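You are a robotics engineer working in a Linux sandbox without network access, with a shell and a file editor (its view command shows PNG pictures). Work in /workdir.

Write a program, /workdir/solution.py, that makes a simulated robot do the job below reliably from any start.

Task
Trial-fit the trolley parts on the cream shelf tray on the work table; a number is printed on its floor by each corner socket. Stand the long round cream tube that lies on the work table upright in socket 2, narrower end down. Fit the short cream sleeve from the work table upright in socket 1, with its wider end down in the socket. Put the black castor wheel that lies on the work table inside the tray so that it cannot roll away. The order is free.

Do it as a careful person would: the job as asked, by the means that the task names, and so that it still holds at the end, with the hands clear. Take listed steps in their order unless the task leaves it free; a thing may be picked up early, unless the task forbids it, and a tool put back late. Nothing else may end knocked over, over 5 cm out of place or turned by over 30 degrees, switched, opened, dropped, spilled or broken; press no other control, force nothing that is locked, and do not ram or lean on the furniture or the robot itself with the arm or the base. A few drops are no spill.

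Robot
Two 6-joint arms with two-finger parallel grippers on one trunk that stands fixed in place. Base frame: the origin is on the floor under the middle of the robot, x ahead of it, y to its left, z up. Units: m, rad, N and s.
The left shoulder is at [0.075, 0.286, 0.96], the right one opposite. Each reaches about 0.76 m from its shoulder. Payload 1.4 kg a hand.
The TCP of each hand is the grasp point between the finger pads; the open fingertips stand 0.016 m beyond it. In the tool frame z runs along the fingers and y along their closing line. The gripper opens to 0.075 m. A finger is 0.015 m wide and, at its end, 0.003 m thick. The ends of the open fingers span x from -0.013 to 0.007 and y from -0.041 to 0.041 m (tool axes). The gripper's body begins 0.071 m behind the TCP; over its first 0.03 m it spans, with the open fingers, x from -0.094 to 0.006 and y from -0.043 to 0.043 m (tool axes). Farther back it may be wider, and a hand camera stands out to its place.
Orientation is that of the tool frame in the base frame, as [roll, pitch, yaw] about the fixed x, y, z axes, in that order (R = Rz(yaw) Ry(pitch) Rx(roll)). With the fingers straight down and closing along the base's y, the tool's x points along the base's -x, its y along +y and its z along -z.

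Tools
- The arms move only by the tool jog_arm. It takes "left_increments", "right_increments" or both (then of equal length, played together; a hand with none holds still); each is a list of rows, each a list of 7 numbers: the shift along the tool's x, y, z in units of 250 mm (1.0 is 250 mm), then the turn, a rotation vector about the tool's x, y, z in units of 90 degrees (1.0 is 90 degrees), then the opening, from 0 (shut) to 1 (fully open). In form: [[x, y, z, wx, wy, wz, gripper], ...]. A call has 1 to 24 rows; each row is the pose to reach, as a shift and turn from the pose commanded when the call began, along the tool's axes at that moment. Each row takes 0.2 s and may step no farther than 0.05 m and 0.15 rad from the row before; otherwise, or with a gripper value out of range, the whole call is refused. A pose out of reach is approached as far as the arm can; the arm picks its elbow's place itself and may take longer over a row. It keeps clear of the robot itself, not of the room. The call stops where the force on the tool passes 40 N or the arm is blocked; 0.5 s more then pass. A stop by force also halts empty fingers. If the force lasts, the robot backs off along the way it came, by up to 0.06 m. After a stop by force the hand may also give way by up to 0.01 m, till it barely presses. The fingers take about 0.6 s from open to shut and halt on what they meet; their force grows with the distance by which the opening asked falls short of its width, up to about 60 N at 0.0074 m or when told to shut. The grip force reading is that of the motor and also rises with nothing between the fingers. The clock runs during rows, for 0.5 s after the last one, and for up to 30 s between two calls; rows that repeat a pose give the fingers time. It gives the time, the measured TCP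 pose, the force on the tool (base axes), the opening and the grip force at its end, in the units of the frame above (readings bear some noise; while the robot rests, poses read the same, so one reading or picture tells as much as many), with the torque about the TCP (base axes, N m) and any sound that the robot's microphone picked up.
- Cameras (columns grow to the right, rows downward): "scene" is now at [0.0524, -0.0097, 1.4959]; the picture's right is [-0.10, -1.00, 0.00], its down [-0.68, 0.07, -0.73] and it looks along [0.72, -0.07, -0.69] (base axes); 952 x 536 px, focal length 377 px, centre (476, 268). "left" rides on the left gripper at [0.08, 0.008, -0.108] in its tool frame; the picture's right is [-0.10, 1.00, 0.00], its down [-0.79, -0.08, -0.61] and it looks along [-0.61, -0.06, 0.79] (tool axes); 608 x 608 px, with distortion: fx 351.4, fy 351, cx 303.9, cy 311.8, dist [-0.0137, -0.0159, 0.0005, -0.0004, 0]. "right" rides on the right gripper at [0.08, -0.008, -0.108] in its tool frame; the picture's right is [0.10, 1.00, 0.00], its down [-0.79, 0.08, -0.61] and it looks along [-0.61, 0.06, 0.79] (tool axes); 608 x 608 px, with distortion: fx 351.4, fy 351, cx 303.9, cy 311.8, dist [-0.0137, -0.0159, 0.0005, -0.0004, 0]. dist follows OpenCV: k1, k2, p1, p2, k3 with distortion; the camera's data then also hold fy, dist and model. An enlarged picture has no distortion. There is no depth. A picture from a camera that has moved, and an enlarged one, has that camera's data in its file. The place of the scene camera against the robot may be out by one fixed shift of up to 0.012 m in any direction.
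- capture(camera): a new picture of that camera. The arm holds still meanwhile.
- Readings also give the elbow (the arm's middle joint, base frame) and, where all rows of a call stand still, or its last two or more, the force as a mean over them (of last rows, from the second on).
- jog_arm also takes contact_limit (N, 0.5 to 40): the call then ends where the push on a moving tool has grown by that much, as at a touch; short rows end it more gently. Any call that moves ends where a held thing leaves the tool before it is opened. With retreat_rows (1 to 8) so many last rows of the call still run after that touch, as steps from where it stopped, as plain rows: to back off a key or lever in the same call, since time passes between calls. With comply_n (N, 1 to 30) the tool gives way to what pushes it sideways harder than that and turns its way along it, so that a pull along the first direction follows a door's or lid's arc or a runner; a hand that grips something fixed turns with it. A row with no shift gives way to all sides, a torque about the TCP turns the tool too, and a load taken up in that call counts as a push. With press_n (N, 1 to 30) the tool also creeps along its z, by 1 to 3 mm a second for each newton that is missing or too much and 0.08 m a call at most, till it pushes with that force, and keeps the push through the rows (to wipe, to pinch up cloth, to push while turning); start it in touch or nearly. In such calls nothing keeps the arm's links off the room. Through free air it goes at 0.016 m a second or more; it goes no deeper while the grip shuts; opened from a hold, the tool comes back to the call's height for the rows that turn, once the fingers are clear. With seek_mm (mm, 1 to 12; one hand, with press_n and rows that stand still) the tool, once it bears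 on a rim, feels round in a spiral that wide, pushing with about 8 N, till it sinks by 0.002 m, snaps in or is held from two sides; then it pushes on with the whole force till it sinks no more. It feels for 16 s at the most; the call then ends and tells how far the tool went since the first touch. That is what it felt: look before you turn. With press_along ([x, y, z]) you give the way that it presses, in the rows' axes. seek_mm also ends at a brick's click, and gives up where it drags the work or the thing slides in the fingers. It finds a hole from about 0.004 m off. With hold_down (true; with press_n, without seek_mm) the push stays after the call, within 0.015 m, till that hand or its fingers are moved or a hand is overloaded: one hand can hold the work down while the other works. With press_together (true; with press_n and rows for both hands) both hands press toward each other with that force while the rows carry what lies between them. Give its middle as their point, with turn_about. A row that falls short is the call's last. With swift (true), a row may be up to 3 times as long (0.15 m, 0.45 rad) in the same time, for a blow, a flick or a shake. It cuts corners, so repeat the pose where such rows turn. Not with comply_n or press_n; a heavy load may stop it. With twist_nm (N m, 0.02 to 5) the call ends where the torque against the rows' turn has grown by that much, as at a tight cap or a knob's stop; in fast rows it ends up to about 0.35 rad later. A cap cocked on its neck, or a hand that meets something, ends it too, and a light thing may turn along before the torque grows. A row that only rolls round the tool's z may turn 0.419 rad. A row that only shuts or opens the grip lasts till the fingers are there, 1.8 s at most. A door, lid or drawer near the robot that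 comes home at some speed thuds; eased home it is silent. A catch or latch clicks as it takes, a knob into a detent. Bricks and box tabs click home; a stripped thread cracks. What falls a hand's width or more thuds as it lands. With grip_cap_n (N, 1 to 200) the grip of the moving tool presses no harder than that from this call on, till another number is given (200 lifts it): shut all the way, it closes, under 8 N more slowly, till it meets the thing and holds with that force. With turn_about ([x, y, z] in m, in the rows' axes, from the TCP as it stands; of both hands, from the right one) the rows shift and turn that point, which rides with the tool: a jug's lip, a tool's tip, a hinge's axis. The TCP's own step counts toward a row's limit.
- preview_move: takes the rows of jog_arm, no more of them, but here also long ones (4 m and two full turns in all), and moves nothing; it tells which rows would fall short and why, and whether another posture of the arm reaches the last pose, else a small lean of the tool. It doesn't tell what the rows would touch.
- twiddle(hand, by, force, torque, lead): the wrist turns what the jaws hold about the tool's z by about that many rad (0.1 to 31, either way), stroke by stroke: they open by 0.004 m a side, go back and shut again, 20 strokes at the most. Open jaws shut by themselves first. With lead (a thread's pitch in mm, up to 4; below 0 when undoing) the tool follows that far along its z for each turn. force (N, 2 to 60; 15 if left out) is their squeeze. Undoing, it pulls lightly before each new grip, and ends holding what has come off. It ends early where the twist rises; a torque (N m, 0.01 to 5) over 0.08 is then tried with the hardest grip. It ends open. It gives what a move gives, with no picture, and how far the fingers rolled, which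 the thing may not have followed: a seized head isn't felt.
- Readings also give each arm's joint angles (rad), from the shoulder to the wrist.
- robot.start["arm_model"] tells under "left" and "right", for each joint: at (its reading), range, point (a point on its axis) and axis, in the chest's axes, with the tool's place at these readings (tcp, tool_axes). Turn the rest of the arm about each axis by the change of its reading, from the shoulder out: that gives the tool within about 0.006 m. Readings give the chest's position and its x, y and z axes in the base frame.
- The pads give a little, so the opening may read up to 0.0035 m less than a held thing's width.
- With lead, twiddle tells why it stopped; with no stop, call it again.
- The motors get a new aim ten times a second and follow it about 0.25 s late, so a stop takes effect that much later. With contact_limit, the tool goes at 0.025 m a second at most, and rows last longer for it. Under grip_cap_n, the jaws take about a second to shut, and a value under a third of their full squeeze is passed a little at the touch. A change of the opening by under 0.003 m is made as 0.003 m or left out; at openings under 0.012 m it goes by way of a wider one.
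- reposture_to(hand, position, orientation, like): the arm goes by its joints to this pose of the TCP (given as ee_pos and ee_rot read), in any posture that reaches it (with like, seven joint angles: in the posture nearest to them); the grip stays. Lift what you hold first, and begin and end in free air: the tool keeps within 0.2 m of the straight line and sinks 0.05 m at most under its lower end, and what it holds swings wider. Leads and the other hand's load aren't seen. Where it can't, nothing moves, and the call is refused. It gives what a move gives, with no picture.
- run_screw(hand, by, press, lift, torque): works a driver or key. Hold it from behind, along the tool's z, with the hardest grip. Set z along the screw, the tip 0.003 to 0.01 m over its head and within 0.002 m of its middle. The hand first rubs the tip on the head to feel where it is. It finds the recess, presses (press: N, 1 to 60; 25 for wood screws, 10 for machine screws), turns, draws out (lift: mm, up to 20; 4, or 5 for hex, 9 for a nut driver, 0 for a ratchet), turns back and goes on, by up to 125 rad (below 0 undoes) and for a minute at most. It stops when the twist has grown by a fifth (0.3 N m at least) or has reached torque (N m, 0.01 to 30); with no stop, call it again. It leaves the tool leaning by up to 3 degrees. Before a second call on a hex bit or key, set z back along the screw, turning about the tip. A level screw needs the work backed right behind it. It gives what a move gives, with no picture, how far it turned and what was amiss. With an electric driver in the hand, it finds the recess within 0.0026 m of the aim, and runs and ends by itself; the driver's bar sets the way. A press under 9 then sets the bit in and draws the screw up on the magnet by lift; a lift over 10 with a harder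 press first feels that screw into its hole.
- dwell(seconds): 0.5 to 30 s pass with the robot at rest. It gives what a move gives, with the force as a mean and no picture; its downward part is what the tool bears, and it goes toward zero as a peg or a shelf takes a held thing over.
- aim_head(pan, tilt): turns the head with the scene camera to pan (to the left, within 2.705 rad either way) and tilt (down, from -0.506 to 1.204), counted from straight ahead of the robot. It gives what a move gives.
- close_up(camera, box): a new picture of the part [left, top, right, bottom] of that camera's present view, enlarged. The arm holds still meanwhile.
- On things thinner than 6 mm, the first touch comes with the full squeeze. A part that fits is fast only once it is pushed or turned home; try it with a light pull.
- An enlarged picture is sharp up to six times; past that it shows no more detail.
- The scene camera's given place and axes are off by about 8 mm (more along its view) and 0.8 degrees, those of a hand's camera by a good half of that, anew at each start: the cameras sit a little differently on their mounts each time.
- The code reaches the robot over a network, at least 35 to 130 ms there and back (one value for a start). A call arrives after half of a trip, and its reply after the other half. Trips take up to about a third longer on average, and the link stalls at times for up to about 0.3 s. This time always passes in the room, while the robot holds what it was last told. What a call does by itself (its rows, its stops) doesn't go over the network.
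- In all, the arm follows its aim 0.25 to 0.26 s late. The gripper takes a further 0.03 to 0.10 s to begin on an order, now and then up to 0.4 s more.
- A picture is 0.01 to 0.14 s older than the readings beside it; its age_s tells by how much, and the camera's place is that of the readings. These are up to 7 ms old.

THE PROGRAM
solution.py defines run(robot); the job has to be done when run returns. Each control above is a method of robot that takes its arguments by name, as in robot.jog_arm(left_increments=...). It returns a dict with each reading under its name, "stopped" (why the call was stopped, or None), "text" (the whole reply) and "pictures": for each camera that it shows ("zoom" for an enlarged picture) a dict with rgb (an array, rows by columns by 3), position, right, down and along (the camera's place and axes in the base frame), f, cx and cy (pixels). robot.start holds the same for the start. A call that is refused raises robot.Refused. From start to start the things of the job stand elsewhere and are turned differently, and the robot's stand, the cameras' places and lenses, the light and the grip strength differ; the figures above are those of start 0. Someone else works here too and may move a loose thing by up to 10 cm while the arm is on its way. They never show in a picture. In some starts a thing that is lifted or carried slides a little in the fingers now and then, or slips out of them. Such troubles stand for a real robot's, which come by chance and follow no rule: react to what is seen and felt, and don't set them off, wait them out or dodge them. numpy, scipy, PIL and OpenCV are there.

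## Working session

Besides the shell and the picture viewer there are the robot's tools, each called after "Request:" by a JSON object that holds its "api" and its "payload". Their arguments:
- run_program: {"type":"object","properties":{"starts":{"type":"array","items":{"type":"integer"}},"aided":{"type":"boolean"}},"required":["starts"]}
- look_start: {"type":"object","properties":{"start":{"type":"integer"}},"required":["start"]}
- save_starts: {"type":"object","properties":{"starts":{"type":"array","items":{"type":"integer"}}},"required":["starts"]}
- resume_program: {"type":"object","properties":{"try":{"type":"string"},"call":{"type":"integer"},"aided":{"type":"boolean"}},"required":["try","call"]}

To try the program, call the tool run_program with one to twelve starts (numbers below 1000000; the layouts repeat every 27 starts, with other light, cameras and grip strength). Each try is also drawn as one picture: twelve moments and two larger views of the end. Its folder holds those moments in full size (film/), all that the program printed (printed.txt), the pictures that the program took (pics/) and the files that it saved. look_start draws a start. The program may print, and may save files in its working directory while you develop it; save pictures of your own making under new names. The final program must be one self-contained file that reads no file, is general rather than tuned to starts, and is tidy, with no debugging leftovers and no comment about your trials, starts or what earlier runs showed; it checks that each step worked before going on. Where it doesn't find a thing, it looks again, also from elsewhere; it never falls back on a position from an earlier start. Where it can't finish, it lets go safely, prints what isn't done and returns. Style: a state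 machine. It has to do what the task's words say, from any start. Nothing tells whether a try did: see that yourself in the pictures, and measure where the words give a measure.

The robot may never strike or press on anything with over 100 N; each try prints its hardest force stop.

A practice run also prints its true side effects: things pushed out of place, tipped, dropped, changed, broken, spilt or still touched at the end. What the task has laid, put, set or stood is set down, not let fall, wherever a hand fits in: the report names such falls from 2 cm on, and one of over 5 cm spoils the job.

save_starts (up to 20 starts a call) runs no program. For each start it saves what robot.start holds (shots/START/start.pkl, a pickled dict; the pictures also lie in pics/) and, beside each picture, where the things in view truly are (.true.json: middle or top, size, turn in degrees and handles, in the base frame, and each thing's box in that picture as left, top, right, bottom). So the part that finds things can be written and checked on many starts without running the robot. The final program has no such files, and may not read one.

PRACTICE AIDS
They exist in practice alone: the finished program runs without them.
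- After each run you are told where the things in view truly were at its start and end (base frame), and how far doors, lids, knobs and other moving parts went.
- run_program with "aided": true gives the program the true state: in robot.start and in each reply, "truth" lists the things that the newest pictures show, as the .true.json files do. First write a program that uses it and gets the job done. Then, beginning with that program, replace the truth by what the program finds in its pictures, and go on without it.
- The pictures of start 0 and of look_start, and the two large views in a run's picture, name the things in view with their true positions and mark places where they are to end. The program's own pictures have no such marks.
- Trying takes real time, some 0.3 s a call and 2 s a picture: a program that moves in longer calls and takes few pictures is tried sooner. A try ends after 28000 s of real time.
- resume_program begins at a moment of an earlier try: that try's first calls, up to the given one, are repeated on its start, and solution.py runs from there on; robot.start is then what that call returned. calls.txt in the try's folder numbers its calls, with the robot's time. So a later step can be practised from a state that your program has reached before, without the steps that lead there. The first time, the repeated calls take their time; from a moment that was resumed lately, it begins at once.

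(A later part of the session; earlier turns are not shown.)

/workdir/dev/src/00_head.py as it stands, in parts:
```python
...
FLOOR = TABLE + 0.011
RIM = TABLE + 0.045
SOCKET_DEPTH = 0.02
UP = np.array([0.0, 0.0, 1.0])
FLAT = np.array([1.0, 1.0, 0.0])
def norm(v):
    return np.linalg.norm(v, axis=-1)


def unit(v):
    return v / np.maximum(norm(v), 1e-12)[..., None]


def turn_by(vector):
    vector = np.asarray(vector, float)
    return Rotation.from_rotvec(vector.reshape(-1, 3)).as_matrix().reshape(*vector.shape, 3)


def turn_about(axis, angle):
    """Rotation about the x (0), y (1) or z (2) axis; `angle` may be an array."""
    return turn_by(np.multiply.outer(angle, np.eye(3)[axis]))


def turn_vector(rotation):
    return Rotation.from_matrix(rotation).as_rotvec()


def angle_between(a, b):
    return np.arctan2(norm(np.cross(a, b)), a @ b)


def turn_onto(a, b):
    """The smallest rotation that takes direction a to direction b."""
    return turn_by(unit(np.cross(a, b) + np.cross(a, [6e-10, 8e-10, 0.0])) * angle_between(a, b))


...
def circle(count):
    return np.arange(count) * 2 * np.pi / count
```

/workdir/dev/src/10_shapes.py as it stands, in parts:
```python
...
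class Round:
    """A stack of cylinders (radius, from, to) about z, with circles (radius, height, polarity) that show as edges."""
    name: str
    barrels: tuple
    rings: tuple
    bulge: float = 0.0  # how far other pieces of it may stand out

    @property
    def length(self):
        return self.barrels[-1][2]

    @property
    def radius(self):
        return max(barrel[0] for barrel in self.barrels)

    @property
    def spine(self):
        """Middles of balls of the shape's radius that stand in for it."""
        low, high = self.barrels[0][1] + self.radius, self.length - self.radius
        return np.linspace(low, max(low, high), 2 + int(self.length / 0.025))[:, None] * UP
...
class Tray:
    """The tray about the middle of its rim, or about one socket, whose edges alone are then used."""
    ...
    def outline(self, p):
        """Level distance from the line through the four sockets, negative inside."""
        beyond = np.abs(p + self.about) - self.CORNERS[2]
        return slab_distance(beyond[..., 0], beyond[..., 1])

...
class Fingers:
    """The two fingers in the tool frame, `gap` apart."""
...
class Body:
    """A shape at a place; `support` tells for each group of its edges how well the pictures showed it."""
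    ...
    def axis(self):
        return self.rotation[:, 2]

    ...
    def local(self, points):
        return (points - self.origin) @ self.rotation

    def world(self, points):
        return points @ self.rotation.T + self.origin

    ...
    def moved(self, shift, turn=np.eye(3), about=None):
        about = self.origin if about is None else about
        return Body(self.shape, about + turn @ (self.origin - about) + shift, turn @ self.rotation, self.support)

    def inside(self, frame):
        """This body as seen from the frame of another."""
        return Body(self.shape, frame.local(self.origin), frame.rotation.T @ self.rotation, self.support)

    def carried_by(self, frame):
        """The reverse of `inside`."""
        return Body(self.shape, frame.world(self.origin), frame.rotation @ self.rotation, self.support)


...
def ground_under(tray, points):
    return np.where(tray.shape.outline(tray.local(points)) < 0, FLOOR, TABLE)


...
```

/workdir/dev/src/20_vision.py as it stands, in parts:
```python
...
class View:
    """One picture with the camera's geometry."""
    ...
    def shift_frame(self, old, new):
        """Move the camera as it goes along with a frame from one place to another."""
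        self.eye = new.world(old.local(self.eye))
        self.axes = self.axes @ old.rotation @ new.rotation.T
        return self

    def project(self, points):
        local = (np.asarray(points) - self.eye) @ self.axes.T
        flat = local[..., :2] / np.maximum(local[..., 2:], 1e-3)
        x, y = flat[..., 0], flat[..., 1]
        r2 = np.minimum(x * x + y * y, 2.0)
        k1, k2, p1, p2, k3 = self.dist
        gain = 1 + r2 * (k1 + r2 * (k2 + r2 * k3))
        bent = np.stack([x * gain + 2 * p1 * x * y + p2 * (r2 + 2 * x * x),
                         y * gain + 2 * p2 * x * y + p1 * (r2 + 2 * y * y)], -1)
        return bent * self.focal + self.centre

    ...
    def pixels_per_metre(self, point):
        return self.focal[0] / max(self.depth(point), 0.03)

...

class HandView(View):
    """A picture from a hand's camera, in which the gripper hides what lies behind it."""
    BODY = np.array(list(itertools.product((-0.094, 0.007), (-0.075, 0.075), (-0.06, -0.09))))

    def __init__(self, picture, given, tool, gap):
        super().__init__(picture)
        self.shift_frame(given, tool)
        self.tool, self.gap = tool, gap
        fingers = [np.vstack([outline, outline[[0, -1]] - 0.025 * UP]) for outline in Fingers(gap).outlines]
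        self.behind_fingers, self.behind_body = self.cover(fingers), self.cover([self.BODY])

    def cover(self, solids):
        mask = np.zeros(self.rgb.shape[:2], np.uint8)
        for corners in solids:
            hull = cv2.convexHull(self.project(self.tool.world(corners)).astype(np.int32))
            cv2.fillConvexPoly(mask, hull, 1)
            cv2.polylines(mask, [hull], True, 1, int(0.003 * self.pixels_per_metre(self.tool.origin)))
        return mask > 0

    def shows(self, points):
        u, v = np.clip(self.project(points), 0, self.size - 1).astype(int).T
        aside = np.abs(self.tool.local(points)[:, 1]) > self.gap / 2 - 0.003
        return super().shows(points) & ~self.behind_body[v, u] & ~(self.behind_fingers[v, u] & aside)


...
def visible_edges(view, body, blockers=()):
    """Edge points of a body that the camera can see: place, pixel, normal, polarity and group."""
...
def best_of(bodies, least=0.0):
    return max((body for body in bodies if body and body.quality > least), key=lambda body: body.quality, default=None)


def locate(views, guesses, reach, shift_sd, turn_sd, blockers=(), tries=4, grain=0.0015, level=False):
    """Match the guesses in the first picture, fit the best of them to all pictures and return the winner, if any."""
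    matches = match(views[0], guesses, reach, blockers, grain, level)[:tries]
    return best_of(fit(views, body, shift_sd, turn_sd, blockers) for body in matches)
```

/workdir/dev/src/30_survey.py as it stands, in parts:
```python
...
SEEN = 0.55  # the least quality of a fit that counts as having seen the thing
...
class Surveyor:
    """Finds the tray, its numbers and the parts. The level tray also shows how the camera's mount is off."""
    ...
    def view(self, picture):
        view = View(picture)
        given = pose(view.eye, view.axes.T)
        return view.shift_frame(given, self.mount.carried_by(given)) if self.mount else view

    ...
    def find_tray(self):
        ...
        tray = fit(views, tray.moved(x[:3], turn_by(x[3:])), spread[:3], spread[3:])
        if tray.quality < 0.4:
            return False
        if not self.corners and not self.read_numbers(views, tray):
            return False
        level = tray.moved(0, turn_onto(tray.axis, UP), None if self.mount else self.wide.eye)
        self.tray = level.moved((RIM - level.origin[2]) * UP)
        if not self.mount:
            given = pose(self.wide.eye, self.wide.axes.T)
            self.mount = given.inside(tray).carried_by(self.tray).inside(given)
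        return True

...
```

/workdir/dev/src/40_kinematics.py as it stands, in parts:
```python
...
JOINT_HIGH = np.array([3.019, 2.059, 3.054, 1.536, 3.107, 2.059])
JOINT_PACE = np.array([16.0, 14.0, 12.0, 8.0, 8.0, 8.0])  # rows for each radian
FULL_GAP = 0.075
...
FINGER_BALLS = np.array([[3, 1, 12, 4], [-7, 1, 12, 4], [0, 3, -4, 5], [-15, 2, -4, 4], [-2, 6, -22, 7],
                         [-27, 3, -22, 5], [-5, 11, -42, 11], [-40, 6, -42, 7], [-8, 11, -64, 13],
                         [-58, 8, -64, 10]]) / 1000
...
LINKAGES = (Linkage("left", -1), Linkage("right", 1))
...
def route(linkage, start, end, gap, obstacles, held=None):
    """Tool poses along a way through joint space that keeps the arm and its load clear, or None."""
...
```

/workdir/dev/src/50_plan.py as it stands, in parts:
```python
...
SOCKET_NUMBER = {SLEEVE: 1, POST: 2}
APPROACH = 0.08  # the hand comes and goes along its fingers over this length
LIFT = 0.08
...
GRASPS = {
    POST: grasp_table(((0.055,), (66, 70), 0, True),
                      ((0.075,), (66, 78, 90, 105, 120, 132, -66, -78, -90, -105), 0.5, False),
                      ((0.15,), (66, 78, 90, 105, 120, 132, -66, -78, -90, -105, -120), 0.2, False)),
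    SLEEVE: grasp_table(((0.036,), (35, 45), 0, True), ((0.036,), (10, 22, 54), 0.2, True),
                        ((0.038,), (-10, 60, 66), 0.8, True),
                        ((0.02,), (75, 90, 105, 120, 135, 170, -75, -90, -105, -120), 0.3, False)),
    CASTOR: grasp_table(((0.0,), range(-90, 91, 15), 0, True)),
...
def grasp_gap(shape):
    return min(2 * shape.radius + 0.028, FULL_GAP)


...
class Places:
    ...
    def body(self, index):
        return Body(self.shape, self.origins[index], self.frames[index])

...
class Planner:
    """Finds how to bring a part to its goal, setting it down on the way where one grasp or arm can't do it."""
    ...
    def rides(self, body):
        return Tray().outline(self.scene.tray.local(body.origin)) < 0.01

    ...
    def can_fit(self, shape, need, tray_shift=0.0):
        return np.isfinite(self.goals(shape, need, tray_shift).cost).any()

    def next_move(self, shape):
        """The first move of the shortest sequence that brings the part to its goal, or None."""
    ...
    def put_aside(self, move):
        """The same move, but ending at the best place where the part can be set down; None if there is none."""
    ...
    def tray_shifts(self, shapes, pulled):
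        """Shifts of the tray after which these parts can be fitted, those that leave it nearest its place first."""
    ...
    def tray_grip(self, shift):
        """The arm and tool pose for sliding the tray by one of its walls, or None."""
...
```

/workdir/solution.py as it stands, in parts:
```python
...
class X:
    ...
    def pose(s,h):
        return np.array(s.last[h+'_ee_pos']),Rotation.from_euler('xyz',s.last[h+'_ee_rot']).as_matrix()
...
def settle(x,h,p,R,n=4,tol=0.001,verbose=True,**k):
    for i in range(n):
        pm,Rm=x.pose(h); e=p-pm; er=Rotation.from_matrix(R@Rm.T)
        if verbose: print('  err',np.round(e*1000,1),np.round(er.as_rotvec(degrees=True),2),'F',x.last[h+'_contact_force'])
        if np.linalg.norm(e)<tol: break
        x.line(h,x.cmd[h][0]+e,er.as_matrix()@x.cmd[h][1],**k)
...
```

```bash
cd /workdir/dev; python - <<'E'
s=open('src/50_plan.py').read()
s=s.replace('''((0.036,), (10, 22, 54), 0.2, True),
                        ((0.038,), (-10, 60, 66), 0.8, True),
''','''((0.036,), (-5, 10, 22, 54), 0.2, True),
''')
open('src/50_plan.py','w').write(s)
s=open('src/40_kinematics.py').read()
s=s.replace("[16.0, 14.0, 12.0, 8.0, 8.0, 8.0]","[17.0, 17.0, 12.0, 8.0, 8.0, 8.0]")
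open('src/40_kinematics.py','w').write(s)
s=open('src/20_vision.py').read()
a=s.index('class HandView'); b=s.index('    def cover')
s=s[:a]+'''class HandView(View):
    """A picture from a hand's camera in the tool frame; the gripper hides what lies behind it."""
    BODY = np.array(list(itertools.product((-0.094, 0.007), (-0.075, 0.075), (-0.06, -0.09))))

    def __init__(self, picture, camera, gap):
        super().__init__(picture)
        self.eye, self.axes, self.gap = camera.origin, camera.rotation.T, gap
        fingers = [np.vstack([outline, outline[[0, -1]] - 0.025 * UP]) for outline in Fingers(gap).outlines]
        self.behind_fingers, self.behind_body = self.cover(fingers), self.cover([self.BODY])

'''+s[b:]
s=s.replace("self.project(self.tool.world(corners))","self.project(corners)").replace("self.pixels_per_metre(self.tool.origin)","self.pixels_per_metre(np.zeros(3))").replace("np.abs(self.tool.local(points)[:, 1])","np.abs(points[:, 1])")
s=s.replace('''    def project(self, points):''','''    @property
    def camera(self):
        return pose(self.eye, self.axes.T)

    def project(self, points):''')
open('src/20_vision.py','w').write(s)
s=open('src/30_survey.py').read()
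s=s.replace('''        given = pose(view.eye, view.axes.T)
        return view.shift_frame(given, self.mount.carried_by(given)) if''','''        return view.shift_frame(view.camera, self.mount.carried_by(view.camera)) if''')
s=s.replace("given = pose(self.wide.eye, self.wide.axes.T)","given = self.wide.camera")
open('src/30_survey.py','w').write(s)
E
cat > src/60_arm.py <<'E'
# ---------------------------------------------------------------- moving and looking with one arm

class Trouble(Exception):
    """A step didn't go as planned."""


class Arm:
    """One arm. Its hand is turned from its readings by `skew`, which is learnt from things of known direction."""

    def __init__(self, robot, linkage):
        self.robot, self.linkage, self.name = robot, linkage, linkage.name
        self.readings = robot.start
        self.skew = np.eye(3)
        self.opening = self.width
        self.held = None
        self.picture = robot.start["pictures"][self.name]
        self.camera = View(self.picture).camera.inside(self.reading)
        self.calibrated = False
        self.calibrate(self.picture)

    @property
    def width(self):
        return self.readings[f"{self.name}_width"]

    @property
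    def reading(self):
        turn = Rotation.from_euler("xyz", self.readings[f"{self.name}_ee_rot"])
        return pose(self.readings[f"{self.name}_ee_pos"], turn.as_matrix())

    @property
    def tool(self):
        return pose(np.zeros(3), self.skew).carried_by(self.reading)

    def as_read(self, tool):
        return pose(tool.origin, tool.rotation @ self.skew.T)

    def calibrate(self, picture):
        """Find the camera's true place on the hand from the outline of the open fingers."""
        view = View(picture)
        view.shift_frame(view.camera, self.camera)
        guesses = [Body(Fingers(self.width), d * view.axes[2], np.eye(3)) for d in (0, -0.007, 0.007, -0.014, 0.014)]
        fingers = best_of([locate([view], guesses, 0.018, 0.006, 0.001, tries=3, grain=0.001)], 0.7)
        if fingers:
            self.camera, self.calibrated = self.camera.inside(fingers), True
        log("calib", self.name, fingers and (mm(fingers.origin), round(fingers.quality, 2)))  #DBG

    def follow(self, poses):
        """Pass through poses, given as the readings would show them."""
        start = self.reading
        grip = float(np.clip(self.opening / FULL_GAP, 0, 1))
        for first in range(0, len(poses), 24):
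            steps = [place.inside(start) for place in poses[first:first + 24]]
            rows = [[*(step.origin / 0.25).tolist(), *(turn_vector(step.rotation) * 2 / np.pi).tolist(), grip]
                    for step in steps]
            self.readings = self.robot.jog_arm(**{f"{self.name}_increments": rows})
            if self.held and self.width < self.held.shape.radius:
                shape, self.held = self.held.shape, None
                raise Trouble(f"the {shape.name} left the fingers")
            if self.readings["stopped"]:
                raise Trouble(f"the {self.name} arm was stopped: {self.readings['stopped']}")
            start = poses[first + len(steps) - 1]

    def glide(self, tool, pace=0.012):
        """Go straight to a pose and come to rest."""
        start = self.reading
        step = self.as_read(tool).inside(start)
        turn = turn_vector(step.rotation)
        count = int(max(norm(step.origin) / pace, norm(turn) / 0.06)) + 1
        shares = [*(np.arange(1, count + 1) / count), 1.0]
        self.follow([pose(share * step.origin, turn_by(share * turn)).carried_by(start) for share in shares])

    def settle(self, tool, within=0.003):
        """Glide to a pose, again if the soft joints leave the hand short of it."""
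        for _ in range(3):
            self.glide(tool)
            if norm(self.tool.origin - tool.origin) < within:
                break

    def shift(self, by, pace=0.012):
        self.glide(self.tool.moved(by), pace)

    def travel(self, tool, obstacles):
        held = self.held and self.held.carried_by(pose(np.zeros(3), self.skew))
        way = route(self.linkage, self.reading, self.as_read(tool), max(self.width, self.opening), obstacles, held)
        if way is None:
            raise Trouble(f"the {self.name} arm has no clear way")
        self.follow(way)

    def set_opening(self, opening):
        self.opening = opening
        self.follow([self.reading])

    def look(self):
        picture = self.robot.capture(camera=self.name)["pictures"][self.name]
        if not self.calibrated and self.opening > 0:
            self.calibrate(picture)
        log("   creep", mm(View(picture).camera.inside(self.reading).origin - [0.08, -0.008 * self.linkage.side, -0.108]), lvl=2)  #DBG
        return HandView(picture, self.camera, self.width)

    def sight(self, view, body, reach, blockers=()):
        """Find a thing whose direction is known near where it is expected, and learn the skew from it."""
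        tool = self.tool
        expected = body.inside(tool)
        blockers = [self.held] * bool(self.held) + [other.inside(tool) for other in blockers]
        wide = reach > 0.02
        across = np.linalg.svd(expected.axis[None])[2][1:]
        turns = [turn_by(np.array(pair) @ across) for pair in itertools.product((0, -0.08, 0.08)[:1 + 2 * wide], repeat=2)]
        about = expected.world(np.clip(expected.local(np.zeros(3))[2], 0, getattr(body.shape, "length", 0)) * UP)
        guesses = [expected.moved(depth * reach * unit(about - view.eye), turn, about)
                   for turn in turns for depth in (0, -0.25, 0.25, -0.5, 0.5)]
        found = locate([view], guesses, reach, 0.01, 0.06, blockers, tries=6 if wide else 3)
        snap(view, [found], blockers)  #DBG
        log("  sight", type(body.shape).__name__, found and (round(found.quality, 2), mm(found.origin - expected.origin), deg(np.cross(expected.axis, found.axis))))  #DBG
        if not found or found.quality < SEEN - 0.1 or angle_between(found.axis, expected.axis) > 0.2:
            return None
        self.skew = self.skew @ turn_onto(found.axis, expected.axis)
        return Body(body.shape, self.tool.world(found.origin), body.rotation, found.support)

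    def check_held(self, view, blockers=()):
        """Measure how the part sits in the fingers. False if it can't be made out."""
        blockers = [other.inside(self.tool) for other in blockers]
        for turns, reach in (((0,), 0.006), (np.arange(-6, 7) * 0.07, 0.03)):
            guesses = [self.held.moved(0, turn_about(1, turn), np.zeros(3)) for turn in turns]
            found = locate([view], guesses, reach, (0.005, 0.002, 0.005), (0.02, 0.06, 0.02), blockers)
            snap(view, [found], blockers)  #DBG
            log("  held", found and (round(found.quality, 2), mm(found.origin), deg(np.cross(self.held.axis, found.axis))), self.width)  #DBG
            if found and found.quality > SEEN:
                self.held = found
                return True
        return False

    def pose_for(self, target, hold):
        """The tool pose near `hold` on the target that puts the held part on the target."""
        axes = hold.carried_by(target).rotation
        axes = turn_onto(axes @ self.held.axis, target.axis) @ axes
        return pose(target.origin - axes @ self.held.origin, axes)


E
cat > src/70_job.py <<'E'
# ---------------------------------------------------------------- the job

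ORDER = (CASTOR, SLEEVE, POST)
HEAD_POSES = ((0.0, 0.92), (0.45, 1.05), (-0.45, 1.05), (0.0, 1.15))
TRAY_TOLERANCE = 0.03
MAX_ROUNDS = 30


class State(Enum):
    SURVEY = auto()
    CHOOSE = auto()
    SLIDE_TRAY = auto()
    PICK = auto()
    FIT = auto()
    SET_DOWN = auto()
    RELEASE = auto()
    RECOVER = auto()
    FINISH = auto()
    END = auto()


class Job:
    """The state machine. Each state is a method that returns the next state."""

    def __init__(self, robot):
        self.arms = [Arm(robot, linkage) for linkage in LINKAGES]
        self.surveyor = Surveyor(robot)
        self.arm = self.scene = self.move = self.tray_shift = self.tray_before = None
        self.expected = {}
        self.pulled = np.zeros(3)
        self.rounds = 0

    def run(self):
        state = State.SURVEY
        while state is not State.END:
            log("==", state.name)  #DBG
            try:
                state = getattr(self, state.name.lower())()
            except Trouble as trouble:
                print(f"{state.name.lower()}: {trouble}")
                self.rounds += 1
                state = State.RECOVER if self.rounds < MAX_ROUNDS + 3 else State.END

    def obstacles(self, shape=None):
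        if not self.scene:
            return [Body(Tray(), np.array([0.6, 0.0, RIM]), np.eye(3))]
        return [self.scene.tray] + [body for key, body in self.expected.items() if key is not shape]

    def is_done(self, shape):
        part = self.scene.parts.get(shape)
        if not part:
            return False
        if shape is CASTOR:
            return Tray().outline(self.scene.tray.local(part.origin)) < -0.02 and part.origin[2] < FLOOR + 0.042
        off = part.origin - self.scene.socket(SOCKET_NUMBER[shape]).origin
        return norm(off[:2]) < 0.008 and off[2] < 0.008 - SOCKET_DEPTH and part.lean < 0.07

    def survey(self):
        """Swing the arms aside and find everything, from further head poses if need be."""
        self.rounds += 1
        for arm in self.arms:
            if norm(arm.reading.origin - arm.linkage.rest.origin) > 0.05:
                self.arm = arm
                arm.travel(arm.linkage.rest, self.obstacles())
        found, scene = {}, None
        for pan, tilt in HEAD_POSES:
            scene = self.surveyor.survey(pan, tilt, self.expected) or scene
            found = {**scene.parts, **found} if scene else found
            if len(found) == len(ORDER):
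                break
        if not scene:
            return State.FINISH
        self.scene, self.expected = replace(scene, parts=found), dict(found)
        if self.tray_before:
            self.pulled += scene.tray.origin - self.tray_before.origin
            self.tray_before = None
        report(self)  #DBG
        return State.CHOOSE

    def choose(self):
        """Take the next part that can be moved, sliding the tray first where a socket is out of reach."""
        if self.rounds > MAX_ROUNDS:
            return State.FINISH
        planner = Planner(self.scene)
        waiting = [shape for shape in ORDER if shape in self.scene.parts and not self.is_done(shape)]
        for shape in waiting:
            if shape is not CASTOR:
                reachable = planner.can_fit(shape, planner.NEED)
                if not reachable or (shape is POST and norm(self.pulled) > TRAY_TOLERANCE):
                    self.tray_shift = next(planner.tray_shifts([shape], self.pulled), None)
                    if self.tray_shift is not None and (not reachable or norm(self.tray_shift) > 0.02):
                        return State.SLIDE_TRAY
            self.move = planner.next_move(shape)
            if self.move:
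                self.arm = self.arms[self.move.arm]
                log("move", shape.name, self.arm.name, GRASPS[shape][self.move.grasp].round(2), mm(self.move.target.origin), self.move.fits)  #DBG
                return State.PICK
        if norm(self.pulled) > TRAY_TOLERANCE:
            self.tray_shift = next(planner.tray_shifts([], self.pulled), None)
            if self.tray_shift is not None and norm(self.tray_shift) > 0.01:
                return State.SLIDE_TRAY
        return State.FINISH

    def slide_tray(self):
        """Pinch a wall of the tray and slide it over the table."""
        grip = Planner(self.scene).tray_grip(self.tray_shift)
        if not grip:
            return State.FINISH
        arm = self.arm = self.arms[grip[0]]
        pinch = grip[1]
        log("tray", arm.name, mm(self.tray_shift), mm(pinch.origin))  #DBG
        arm.opening = 0.055
        arm.travel(pinch.moved(0.06 * UP), self.obstacles())
        arm.settle(pinch.moved(0.03 * UP))
        arm.settle(pinch)
        self.tray_before = self.scene.tray
        arm.set_opening(0.0)
        log("  pinched", arm.width, mm(arm.tool.origin - pinch.origin))  #DBG
        if not 0.01 < arm.width < 0.026:
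            raise Trouble("the fingers missed the tray's wall")
        goal, way = arm.tool.moved(self.tray_shift), unit(self.tray_shift)
        for _ in range(6):
            left = (goal.origin - arm.tool.origin) @ way
            log("  left", mm(goal.origin - arm.tool.origin), arm.readings[arm.name + "_contact_force"])  #DBG
            if left < 0.003:
                break
            arm.glide(goal, 0.005)
        arm.set_opening(0.055)
        arm.shift(0.07 * UP)
        planner = Planner(self.scene)
        self.expected = {shape: body.moved(self.tray_shift * planner.rides(body)) for shape, body in self.expected.items()}
        self.scene = replace(self.scene, tray=self.scene.tray.moved(self.tray_shift))
        return State.SURVEY

    def pick(self):
        """Close in on the part under the hand's camera, grip it and lift it."""
        arm, part, hold = self.arm, self.move.part, self.move.hold_at_part
        shape, tray = part.shape, self.scene.tray

        def grasp_on(body, standoff):
            tool = hold.carried_by(body)
            lowest = tool.world(FINGER_BALLS[:2, :3])[:, 2].min() - 0.005 - (body.origin - self.move.part.origin)[2]
            rise = max(ground_under(tray, tool.origin) + 0.003 - lowest, 0)
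            return tool.moved(rise * UP - standoff * tool.axis)

        arm.opening = grasp_gap(shape)
        arm.travel(grasp_on(part, APPROACH), self.obstacles())
        standoff, reach = APPROACH, 0.04
        for _ in range(9):
            seen = arm.sight(arm.look(), part, reach, [tray.moved(part.origin - self.move.part.origin)])
            if not seen or norm(seen.origin - self.move.part.origin) > 0.05:
                raise Trouble(f"the {shape.name} isn't where it was seen")
            part, reach = seen, 0.015
            off = grasp_on(part, standoff).inside(arm.tool)
            log("  off", standoff, mm(off.origin), deg(turn_vector(off.rotation)))  #DBG
            if standoff == 0 and norm(off.origin) < 0.003 and norm(turn_vector(off.rotation)) < 0.04:
                break
            if norm(off.origin[:2]) < 0.004 + 0.2 * standoff:
                standoff = 0.035 if standoff > 0.035 else 0
            arm.settle(grasp_on(part, standoff))
        if standoff > 0 or norm(off.origin) > 0.008:
            raise Trouble(f"the hand doesn't get to the {shape.name}")
        before = part.inside(arm.tool)
        arm.set_opening(0.0)
        if abs(arm.width - 2 * shape.radius) > 0.4 * shape.radius + 0.002:
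            raise Trouble(f"the fingers missed the {shape.name}")
        arm.held = before.moved(-before.world(hold.origin)[1] * np.eye(3)[1])
        arm.shift(LIFT * UP)
        self.expected.pop(shape)
        arm.check_held(arm.look())
        return State.FIT if self.move.fits else State.SET_DOWN

    def fit(self):
        """Line the part up over its socket, seeing both in each picture, and lower it in."""
        arm, hold = self.arm, self.move.hold_at_target
        shape = arm.held.shape
        socket = planned = self.scene.socket(SOCKET_NUMBER[shape])

        def over(height, back=0.0):
            tool = arm.pose_for(Body(shape, socket.origin + height * UP, np.eye(3)), hold)
            return tool.moved(-back * unit(tool.axis * FLAT))

        def measure(reach):
            nonlocal socket
            view = arm.look()
            if not arm.check_held(view):
                raise Trouble(f"the {shape.name} can't be made out in the fingers")
            socket = arm.sight(view, socket, reach)
            if not socket or norm(socket.origin - planned.origin) > 0.05:
                raise Trouble("the socket isn't where it was seen")
            part = arm.held.carried_by(arm.tool)
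            log("  miss", mm(part.origin - socket.origin), deg(np.cross(UP, part.axis)), "skew", deg(turn_vector(arm.skew)), arm.readings[arm.name + "_contact_force"])  #DBG
            return part.origin - socket.origin, part.lean

        arm.travel(over(0.05, 0.04), self.obstacles(shape))
        arm.settle(over(0.04, 0.04), 0.006)
        measure(0.04)
        for attempt in range(4):
            for height, within in ((0.018, 0.004), (0.008, 0.002), (0.003, 0.0008)):
                for _ in range(5):
                    arm.glide(over(height), 0.006)
                    miss, lean = measure(0.012)
                    if norm(miss[:2]) < within and abs(miss[2] - height) < 0.004 and lean < 0.025:
                        break
            start = arm.tool.origin - miss
            arm.shift(-(miss[2] + 0.012) * UP, 0.003)
            log("  in", mm(arm.tool.origin - start), arm.readings[arm.name + "_contact_force"])  #DBG
            for _ in range(2):
                arm.shift(-0.008 * UP, 0.003)
                log("  in", mm(arm.tool.origin - start), arm.readings[arm.name + "_contact_force"])  #DBG
            arm.check_held(arm.look(), [socket])
            depth = -(arm.tool.origin - start)[2]
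            if depth > 0.015:
                self.move = replace(self.move, target=Body(shape, planned.origin - SOCKET_DEPTH * UP, np.eye(3)))
                return State.RELEASE
            arm.settle(over(0.015))
            measure(0.012)
        raise Trouble(f"the {shape.name} doesn't go into its socket")

    def set_down(self):
        """Lower the part until the ground has taken it."""
        arm = self.arm
        down = arm.pose_for(self.move.target, self.move.hold_at_target)
        arm.travel(down.moved(LIFT * UP), self.obstacles(arm.held.shape))
        arm.check_held(arm.look())
        down = arm.pose_for(self.move.target, self.move.hold_at_target)
        arm.settle(down.moved(0.02 * UP))
        for _ in range(7):
            height = arm.tool.origin[2]
            arm.shift(-0.008 * UP, 0.004)
            log("  down", mm(arm.tool.origin - down.origin), arm.readings[arm.name + "_contact_force"])  #DBG
            if height - arm.tool.origin[2] < 0.002 and height < down.origin[2] + 0.015:
                break
        return State.RELEASE

    def release(self):
        arm = self.arm
        shape, arm.held = arm.held.shape, None
        self.expected[shape] = self.move.target
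        arm.set_opening(grasp_gap(shape))
        arm.look()  #DBG
        arm.shift(-APPROACH * arm.tool.axis)
        return State.SURVEY

    def recover(self):
        """Set down what is still held; else open the hand and take it up out of the way."""
        arm = self.arm
        if arm.held:
            arm.shift(0.04 * UP)
            aside = Planner(self.scene).put_aside(self.move)
            self.move = aside or replace(self.move, target=self.move.part, hold_at_target=self.move.hold_at_part)
            return State.SET_DOWN
        arm.set_opening(max(arm.opening, 0.055))
        if arm.tool.origin[2] < RIM + 0.08:
            arm.shift(0.05 * (UP - arm.tool.axis))
        return State.SURVEY

    def finish(self):
        if not self.scene:
            print("Not done: the tray wasn't found.")
            return State.END
        undone = [shape.name for shape in ORDER if not self.is_done(shape)]
        print(f"Not done: {', '.join(undone)}." if undone else "All three parts are in place.")
        return State.END


def run(robot):
    Job(robot).run()
E
sed -i 's/^from dataclasses.*/&\nfrom enum import Enum, auto/' src/00_head.py
cat > devtail.py <<'E'


import time as _time, os as _os, traceback as _tb
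_T={'truth':{}, 'n':0, 'calls':0,'t':0}
def mm(v): return (np.asarray(v)*1000).round(1).tolist()
def deg(v): return np.degrees(v).round(1).tolist()
def log(*a,lvl=1):
    with open('log.txt','a') as f: print(f"[{_T['calls']}]",*a,file=f)
def snap(view,bodies,blockers=()):
    im=cv2.resize(view.rgb[...,::-1].astype(np.uint8),None,fx=1.5,fy=1.5,interpolation=cv2.INTER_CUBIC)
    for b in bodies:
        if b:
            for p in visible_edges(view,b,blockers)[1]:
                cv2.circle(im,tuple(int(v) for v in np.round(((p+.5)*1.5-.5)*8)),6,(0,0,255),-1,cv2.LINE_AA,3)
    _os.makedirs('snap',exist_ok=True); _T['n']+=1
    cv2.imwrite(f"snap/{_T['calls']:03d}_{_T['n']%10}.jpg",im)
def report(job):
    sc=job.scene; T=_T['truth']
    log('tray',mm(sc.tray.origin),round(np.degrees(np.arctan2(sc.tray.rotation[1,0],sc.tray.rotation[0,0])),1),round(sc.tray.quality,2),sc.corners,'pulled',mm(job.pulled),'true',T.get('shelf tray',{}).get('top'))
    for sh,nm in ((CASTOR,'castor wheel'),(SLEEVE,'short sleeve'),(POST,'trolley post')):
        b=sc.parts.get(sh); t=T.get(nm,{})
        if not b: log('  ',nm,'NOT FOUND',t); continue
        c=b.world(sh.spine).mean(0); tc=t.get('pivot',t.get('centre'))
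        log('  ',nm,mm(c),'q',round(b.quality,2),'lean',deg(b.lean),'head',deg(b.heading),'err',tc and mm(c-tc),t.get('tilt'),'DONE' if job.is_done(sh) else '', mm(b.origin-sc.socket(SOCKET_NUMBER[sh]).origin) if sh is not CASTOR else '')
class _R:
    def __init__(s,r): s._r=r; s.start=r.start; s.Refused=r.Refused
    def __getattr__(s,n):
        f=getattr(s._r,n)
        def g(**k):
            r=f(**k); _T['calls']+=1
            for t in r.get('truth',[]) or []: _T['truth'][t['name']]=t
            if r.get('stopped'): log('TEXT',r['text'][:600])
            return r
        return g
_run=run
def run(robot):
    try: _run(_R(robot))
    except Exception: print(_tb.format_exc()[-900:])
E
cat > build.sh <<'E'
#!/bin/bash
# build.sh [final]
cd /workdir/dev
if [ "$1" = final ]; then cat src/*.py | grep -v '#DBG' > ../solution.py; else cat src/*.py devtail.py > ../solution.py; fi
python -m py_compile ../solution.py && wc -l ../solution.py
E
chmod +x build.sh; ./build.sh
sed -i "s#^exec(.*#exec(''.join(l for f in sorted(glob.glob('/workdir/dev/src/*.py')) for l in open(f) if '\#DBG' not in l))#" dbg.py; python t4.py 7 10 13 16 17 18 19 21 24 26
```

```text
1506 ../solution.py
7 ca:R0/15>[ .5  -.03]-150T(47,43,65) TRAY[-.09 -.  ]L sh:L36/35>[.5  .07]0T(56,23,59) sh:R36/54(79,36,64) lo:R150/120>[.25 .04]15T(48,51,75) lo:L55/70(68,46,67) 3s
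10 ca:R0/15>[ .56 -.14]-150T(47,40,62) TRAY[-.05  .  ]R sh:L36/54(59,57,67) lo:R55/70(48,64,81) 1s
13 ca:R0/0>[.43 .  ]-150T(53,40,63) TRAY[-.09 -.  ]L sh:L36/35>[.5  .11]0T(51,20,59) sh:R36/54(73,30,66) lo:R150/120>[.25 .11]0T(61,55,85) lo:L55/70(63,39,66) 3s
16 ca:R0/15>[.39 .14]-120T(53,33,71) TRAY[-.1   .02]L sh:L36/54(57,50,69) lo:L75/120>[.29 .32]-30T(73,59,58) lo:L55/66(55,37,64) 2s
17 ca:R0/15>[ .56 -.21]-150T(46,36,60) TRAY[-.05  .  ]R sh:L36/54(67,56,67) lo:R150/120>[ .29 -.45]-90(41,21,46) lo:R55/70(38,82,97) 1s
18 ca:R0/15>[.46 .  ]-150T(49,47,69) TRAY[-.03  .  ]L sh:L36/35>[.39 .14]0T(51,14,59) sh:R36/54(76,40,65) TRAY[-.02  .  ]L lo:R150/105>[ .29 -.21]-45(49,12,55) lo:L75/132>[.36 .35]75(86,69,67) lo:L55/70(46,51,70) 4s
19 ca:R0/0>[.43 .  ]-150T(53,40,63) TRAY[-.06  .  ]L sh:L36/35>[.46 .11]0T(51,15,59) sh:R36/54(82,39,66) lo:R150/120>[.25 .11]0T(61,55,85) lo:L55/70(63,47,67) 3s
21 ca:R0/15>[ .6  -.17]180T(47,43,63) TRAY[-.03  .  ]R sh:L36/54(63,65,64) lo:R55/70(48,64,81) 1s
24 ca:R0/75>[.43 .21]30T(67,43,75) TRAY[-.07 -.05]L sh:L36/54(43,92,61) lo:L75/132>[.32 .25]45T(87,58,71) lo:L55/70(50,38,56) 1s
26 ca:R0/15>[.43 .11]-150T(51,45,75) TRAY[-.02  .  ]L sh:L36/10>[.36 .25]0T(47,32,48) sh:R36/54(77,31,66) lo:L75/132>[.29 .46]90(84,71,58) lo:L55/70(38,59,70) 3s
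```

Request:
{"api": "run_program", "payload": {"starts": [22,12], "aided": true}}

```text
start 22: the program ran to its end; ended at 641 s after 550 calls; force stops 0; side effects: none; picture: runs/008_start22/film.png
truly, at the start (base frame, m): trolley post middle [0.602, -0.321, 0.777], turned -124.0 degrees; shelf tray socket number 2 top [0.432, -0.139, 0.785], turned -89.0 degrees; castor middle [0.446, -0.335, 0.768], turned 140.0 degrees; shelf tray top [0.678, 0.032, 0.771], turned -89.0 degrees; short sleeve middle [0.587, 0.291, 0.787], turned 45.0 degrees; shelf tray socket number 1 top [0.424, 0.191, 0.785], turned -89.0 degrees; castor wheel middle [0.423, -0.352, 0.799], turned to 57.9 degrees (shut 0.0, open 360.0); castor wheel middle [0.413, -0.359, 0.778], turned to 58.6 degrees (shut 0.0, open 360.0); castor swivel middle [0.424, -0.35, 0.784], turned to -8.3 degrees (shut 0.0, open 360.0)
truly, at the end (base frame, m): trolley post middle [0.602, -0.321, 0.777], turned -124.0 degrees; shelf tray socket number 2 top [0.43, -0.136, 0.785], turned -89.0 degrees; castor middle [0.494, -0.048, 0.792], turned 76.0 degrees; shelf tray top [0.677, 0.034, 0.771], turned -89.0 degrees; short sleeve middle [0.587, 0.291, 0.787], turned 45.0 degrees; shelf tray socket number 1 top [0.424, 0.194, 0.785], turned -89.0 degrees
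truly, parts that move: castor wheel turns from 0 (shut) to 360 (open) degrees: 57.9 at the start, 57.9 to 58.6 on the way, 58.6 at the end; castor swivel turns from 0 (shut) to 360 (open) degrees: -8.3 at the start, -8.3 to 0.6 on the way, 0.6 at the end; castor wheel turns from 0 (shut) to 360 (open) degrees: 58 at the start, 58 to 58.8 on the way, 58.8 at the end; castor wheel turns from 0 (shut) to 360 (open) degrees: 56.4 at the start, -224.8 to 56.4 on the way, -224.8 at the end; castor wheel turns from 0 (shut) to 360 (open) degrees: 56.4 at the start, -221.3 to 56.4 on the way, 56.4 at the end; castor wheel turns from 0 (shut) to 360 (open) degrees: 56.4 at the start, 56.4 to 56.4 on the way, 56.4 at the end; castor wheel turns from 0 (shut) to 360 (open) degrees: -220.2 at the start, -220.2 to 56.9 on the way, 56.9 at the end; castor wheel turns from 0 (shut) to 360 (open) degrees: -220.2 at the start, -220.2 to 56.9 on the way, 56.9 at the end
pick: the castor wheel isn't where it was seen
pick: the castor wheel isn't where it was seen
pick: the castor wheel isn't where it was seen
pick: the castor wheel isn't where it was seen
pick: the castor wheel left the fingers
pick: the short sleeve isn't where it was seen
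pick: the short sleeve isn't where it was seen
pick: the short sleeve isn't where it was seen
pick: the short sleeve isn't where it was seen
pick: the short sleeve isn't where it was seen
pick: the short sleeve isn't where it was seen
pick: the short sleeve isn't where it was seen
pick: the short sleeve isn't where it was seen
pick: the short sleeve isn't where it was seen
pick: the short sleeve isn't where it was seen
Not done: short sleeve, long tube.

start 12: the program ran to its end; ended at 464 s after 480 calls; force stops 0; side effects: none; picture: runs/008_start12/film.png
truly, at the start (base frame, m): trolley post middle [0.452, -0.271, 0.777], turned -124.0 degrees; shelf tray socket number 2 top [0.76, -0.104, 0.785], turned -9.0 degrees; castor middle [0.296, -0.285, 0.768], turned 140.0 degrees; shelf tray top [0.635, 0.168, 0.771], turned -9.0 degrees; short sleeve middle [0.258, 0.384, 0.787], turned -43.0 degrees; shelf tray socket number 1 top [0.434, -0.054, 0.785], turned -9.0 degrees; castor wheel middle [0.273, -0.302, 0.799], turned to 57.9 degrees (shut 0.0, open 360.0); castor wheel middle [0.263, -0.309, 0.778], turned to 58.6 degrees (shut 0.0, open 360.0); castor swivel middle [0.274, -0.3, 0.784], turned to -8.3 degrees (shut 0.0, open 360.0); shelf tray middle [0.635, 0.168, 0.783], turned -9.0 degrees
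truly, at the end (base frame, m): trolley post middle [0.754, -0.104, 0.96], turned 0.0 degrees; shelf tray socket number 2 top [0.76, -0.103, 0.785], turned -9.0 degrees; shelf tray top [0.636, 0.17, 0.771], turned -9.0 degrees; short sleeve middle [0.434, -0.051, 0.815], turned -115.0 degrees; shelf tray socket number 1 top [0.434, -0.052, 0.785], turned -9.0 degrees
truly, parts that move: castor wheel turns from 0 (shut) to 360 (open) degrees: 57.9 at the start, 57.9 to 58.6 on the way, 57.9 at the end; castor swivel turns from 0 (shut) to 360 (open) degrees: -8.3 at the start, -8.8 to -8.2 on the way, -8.8 at the end; castor wheel turns from 0 (shut) to 360 (open) degrees: 60.5 at the start, 57.9 to 60.5 on the way, 57.9 at the end; castor wheel turns from 0 (shut) to 360 (open) degrees: 60.4 at the start, 57.9 to 60.4 on the way, 57.9 at the end; castor wheel turns from 0 (shut) to 360 (open) degrees: 60.4 at the start, 57.9 to 60.4 on the way, 57.9 at the end; castor wheel turns from 0 (shut) to 360 (open) degrees: 60.4 at the start, 57.9 to 60.4 on the way, 57.9 at the end; castor wheel turns from 0 (shut) to 360 (open) degrees: 60.4 at the start, 57.9 to 60.4 on the way, 57.9 at the end; castor wheel turns from 0 (shut) to 360 (open) degrees: 60.4 at the start, 57.9 to 60.4 on the way, 57.9 at the end
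pick: the short sleeve isn't where it was seen
Not done: castor wheel, short sleeve.
```

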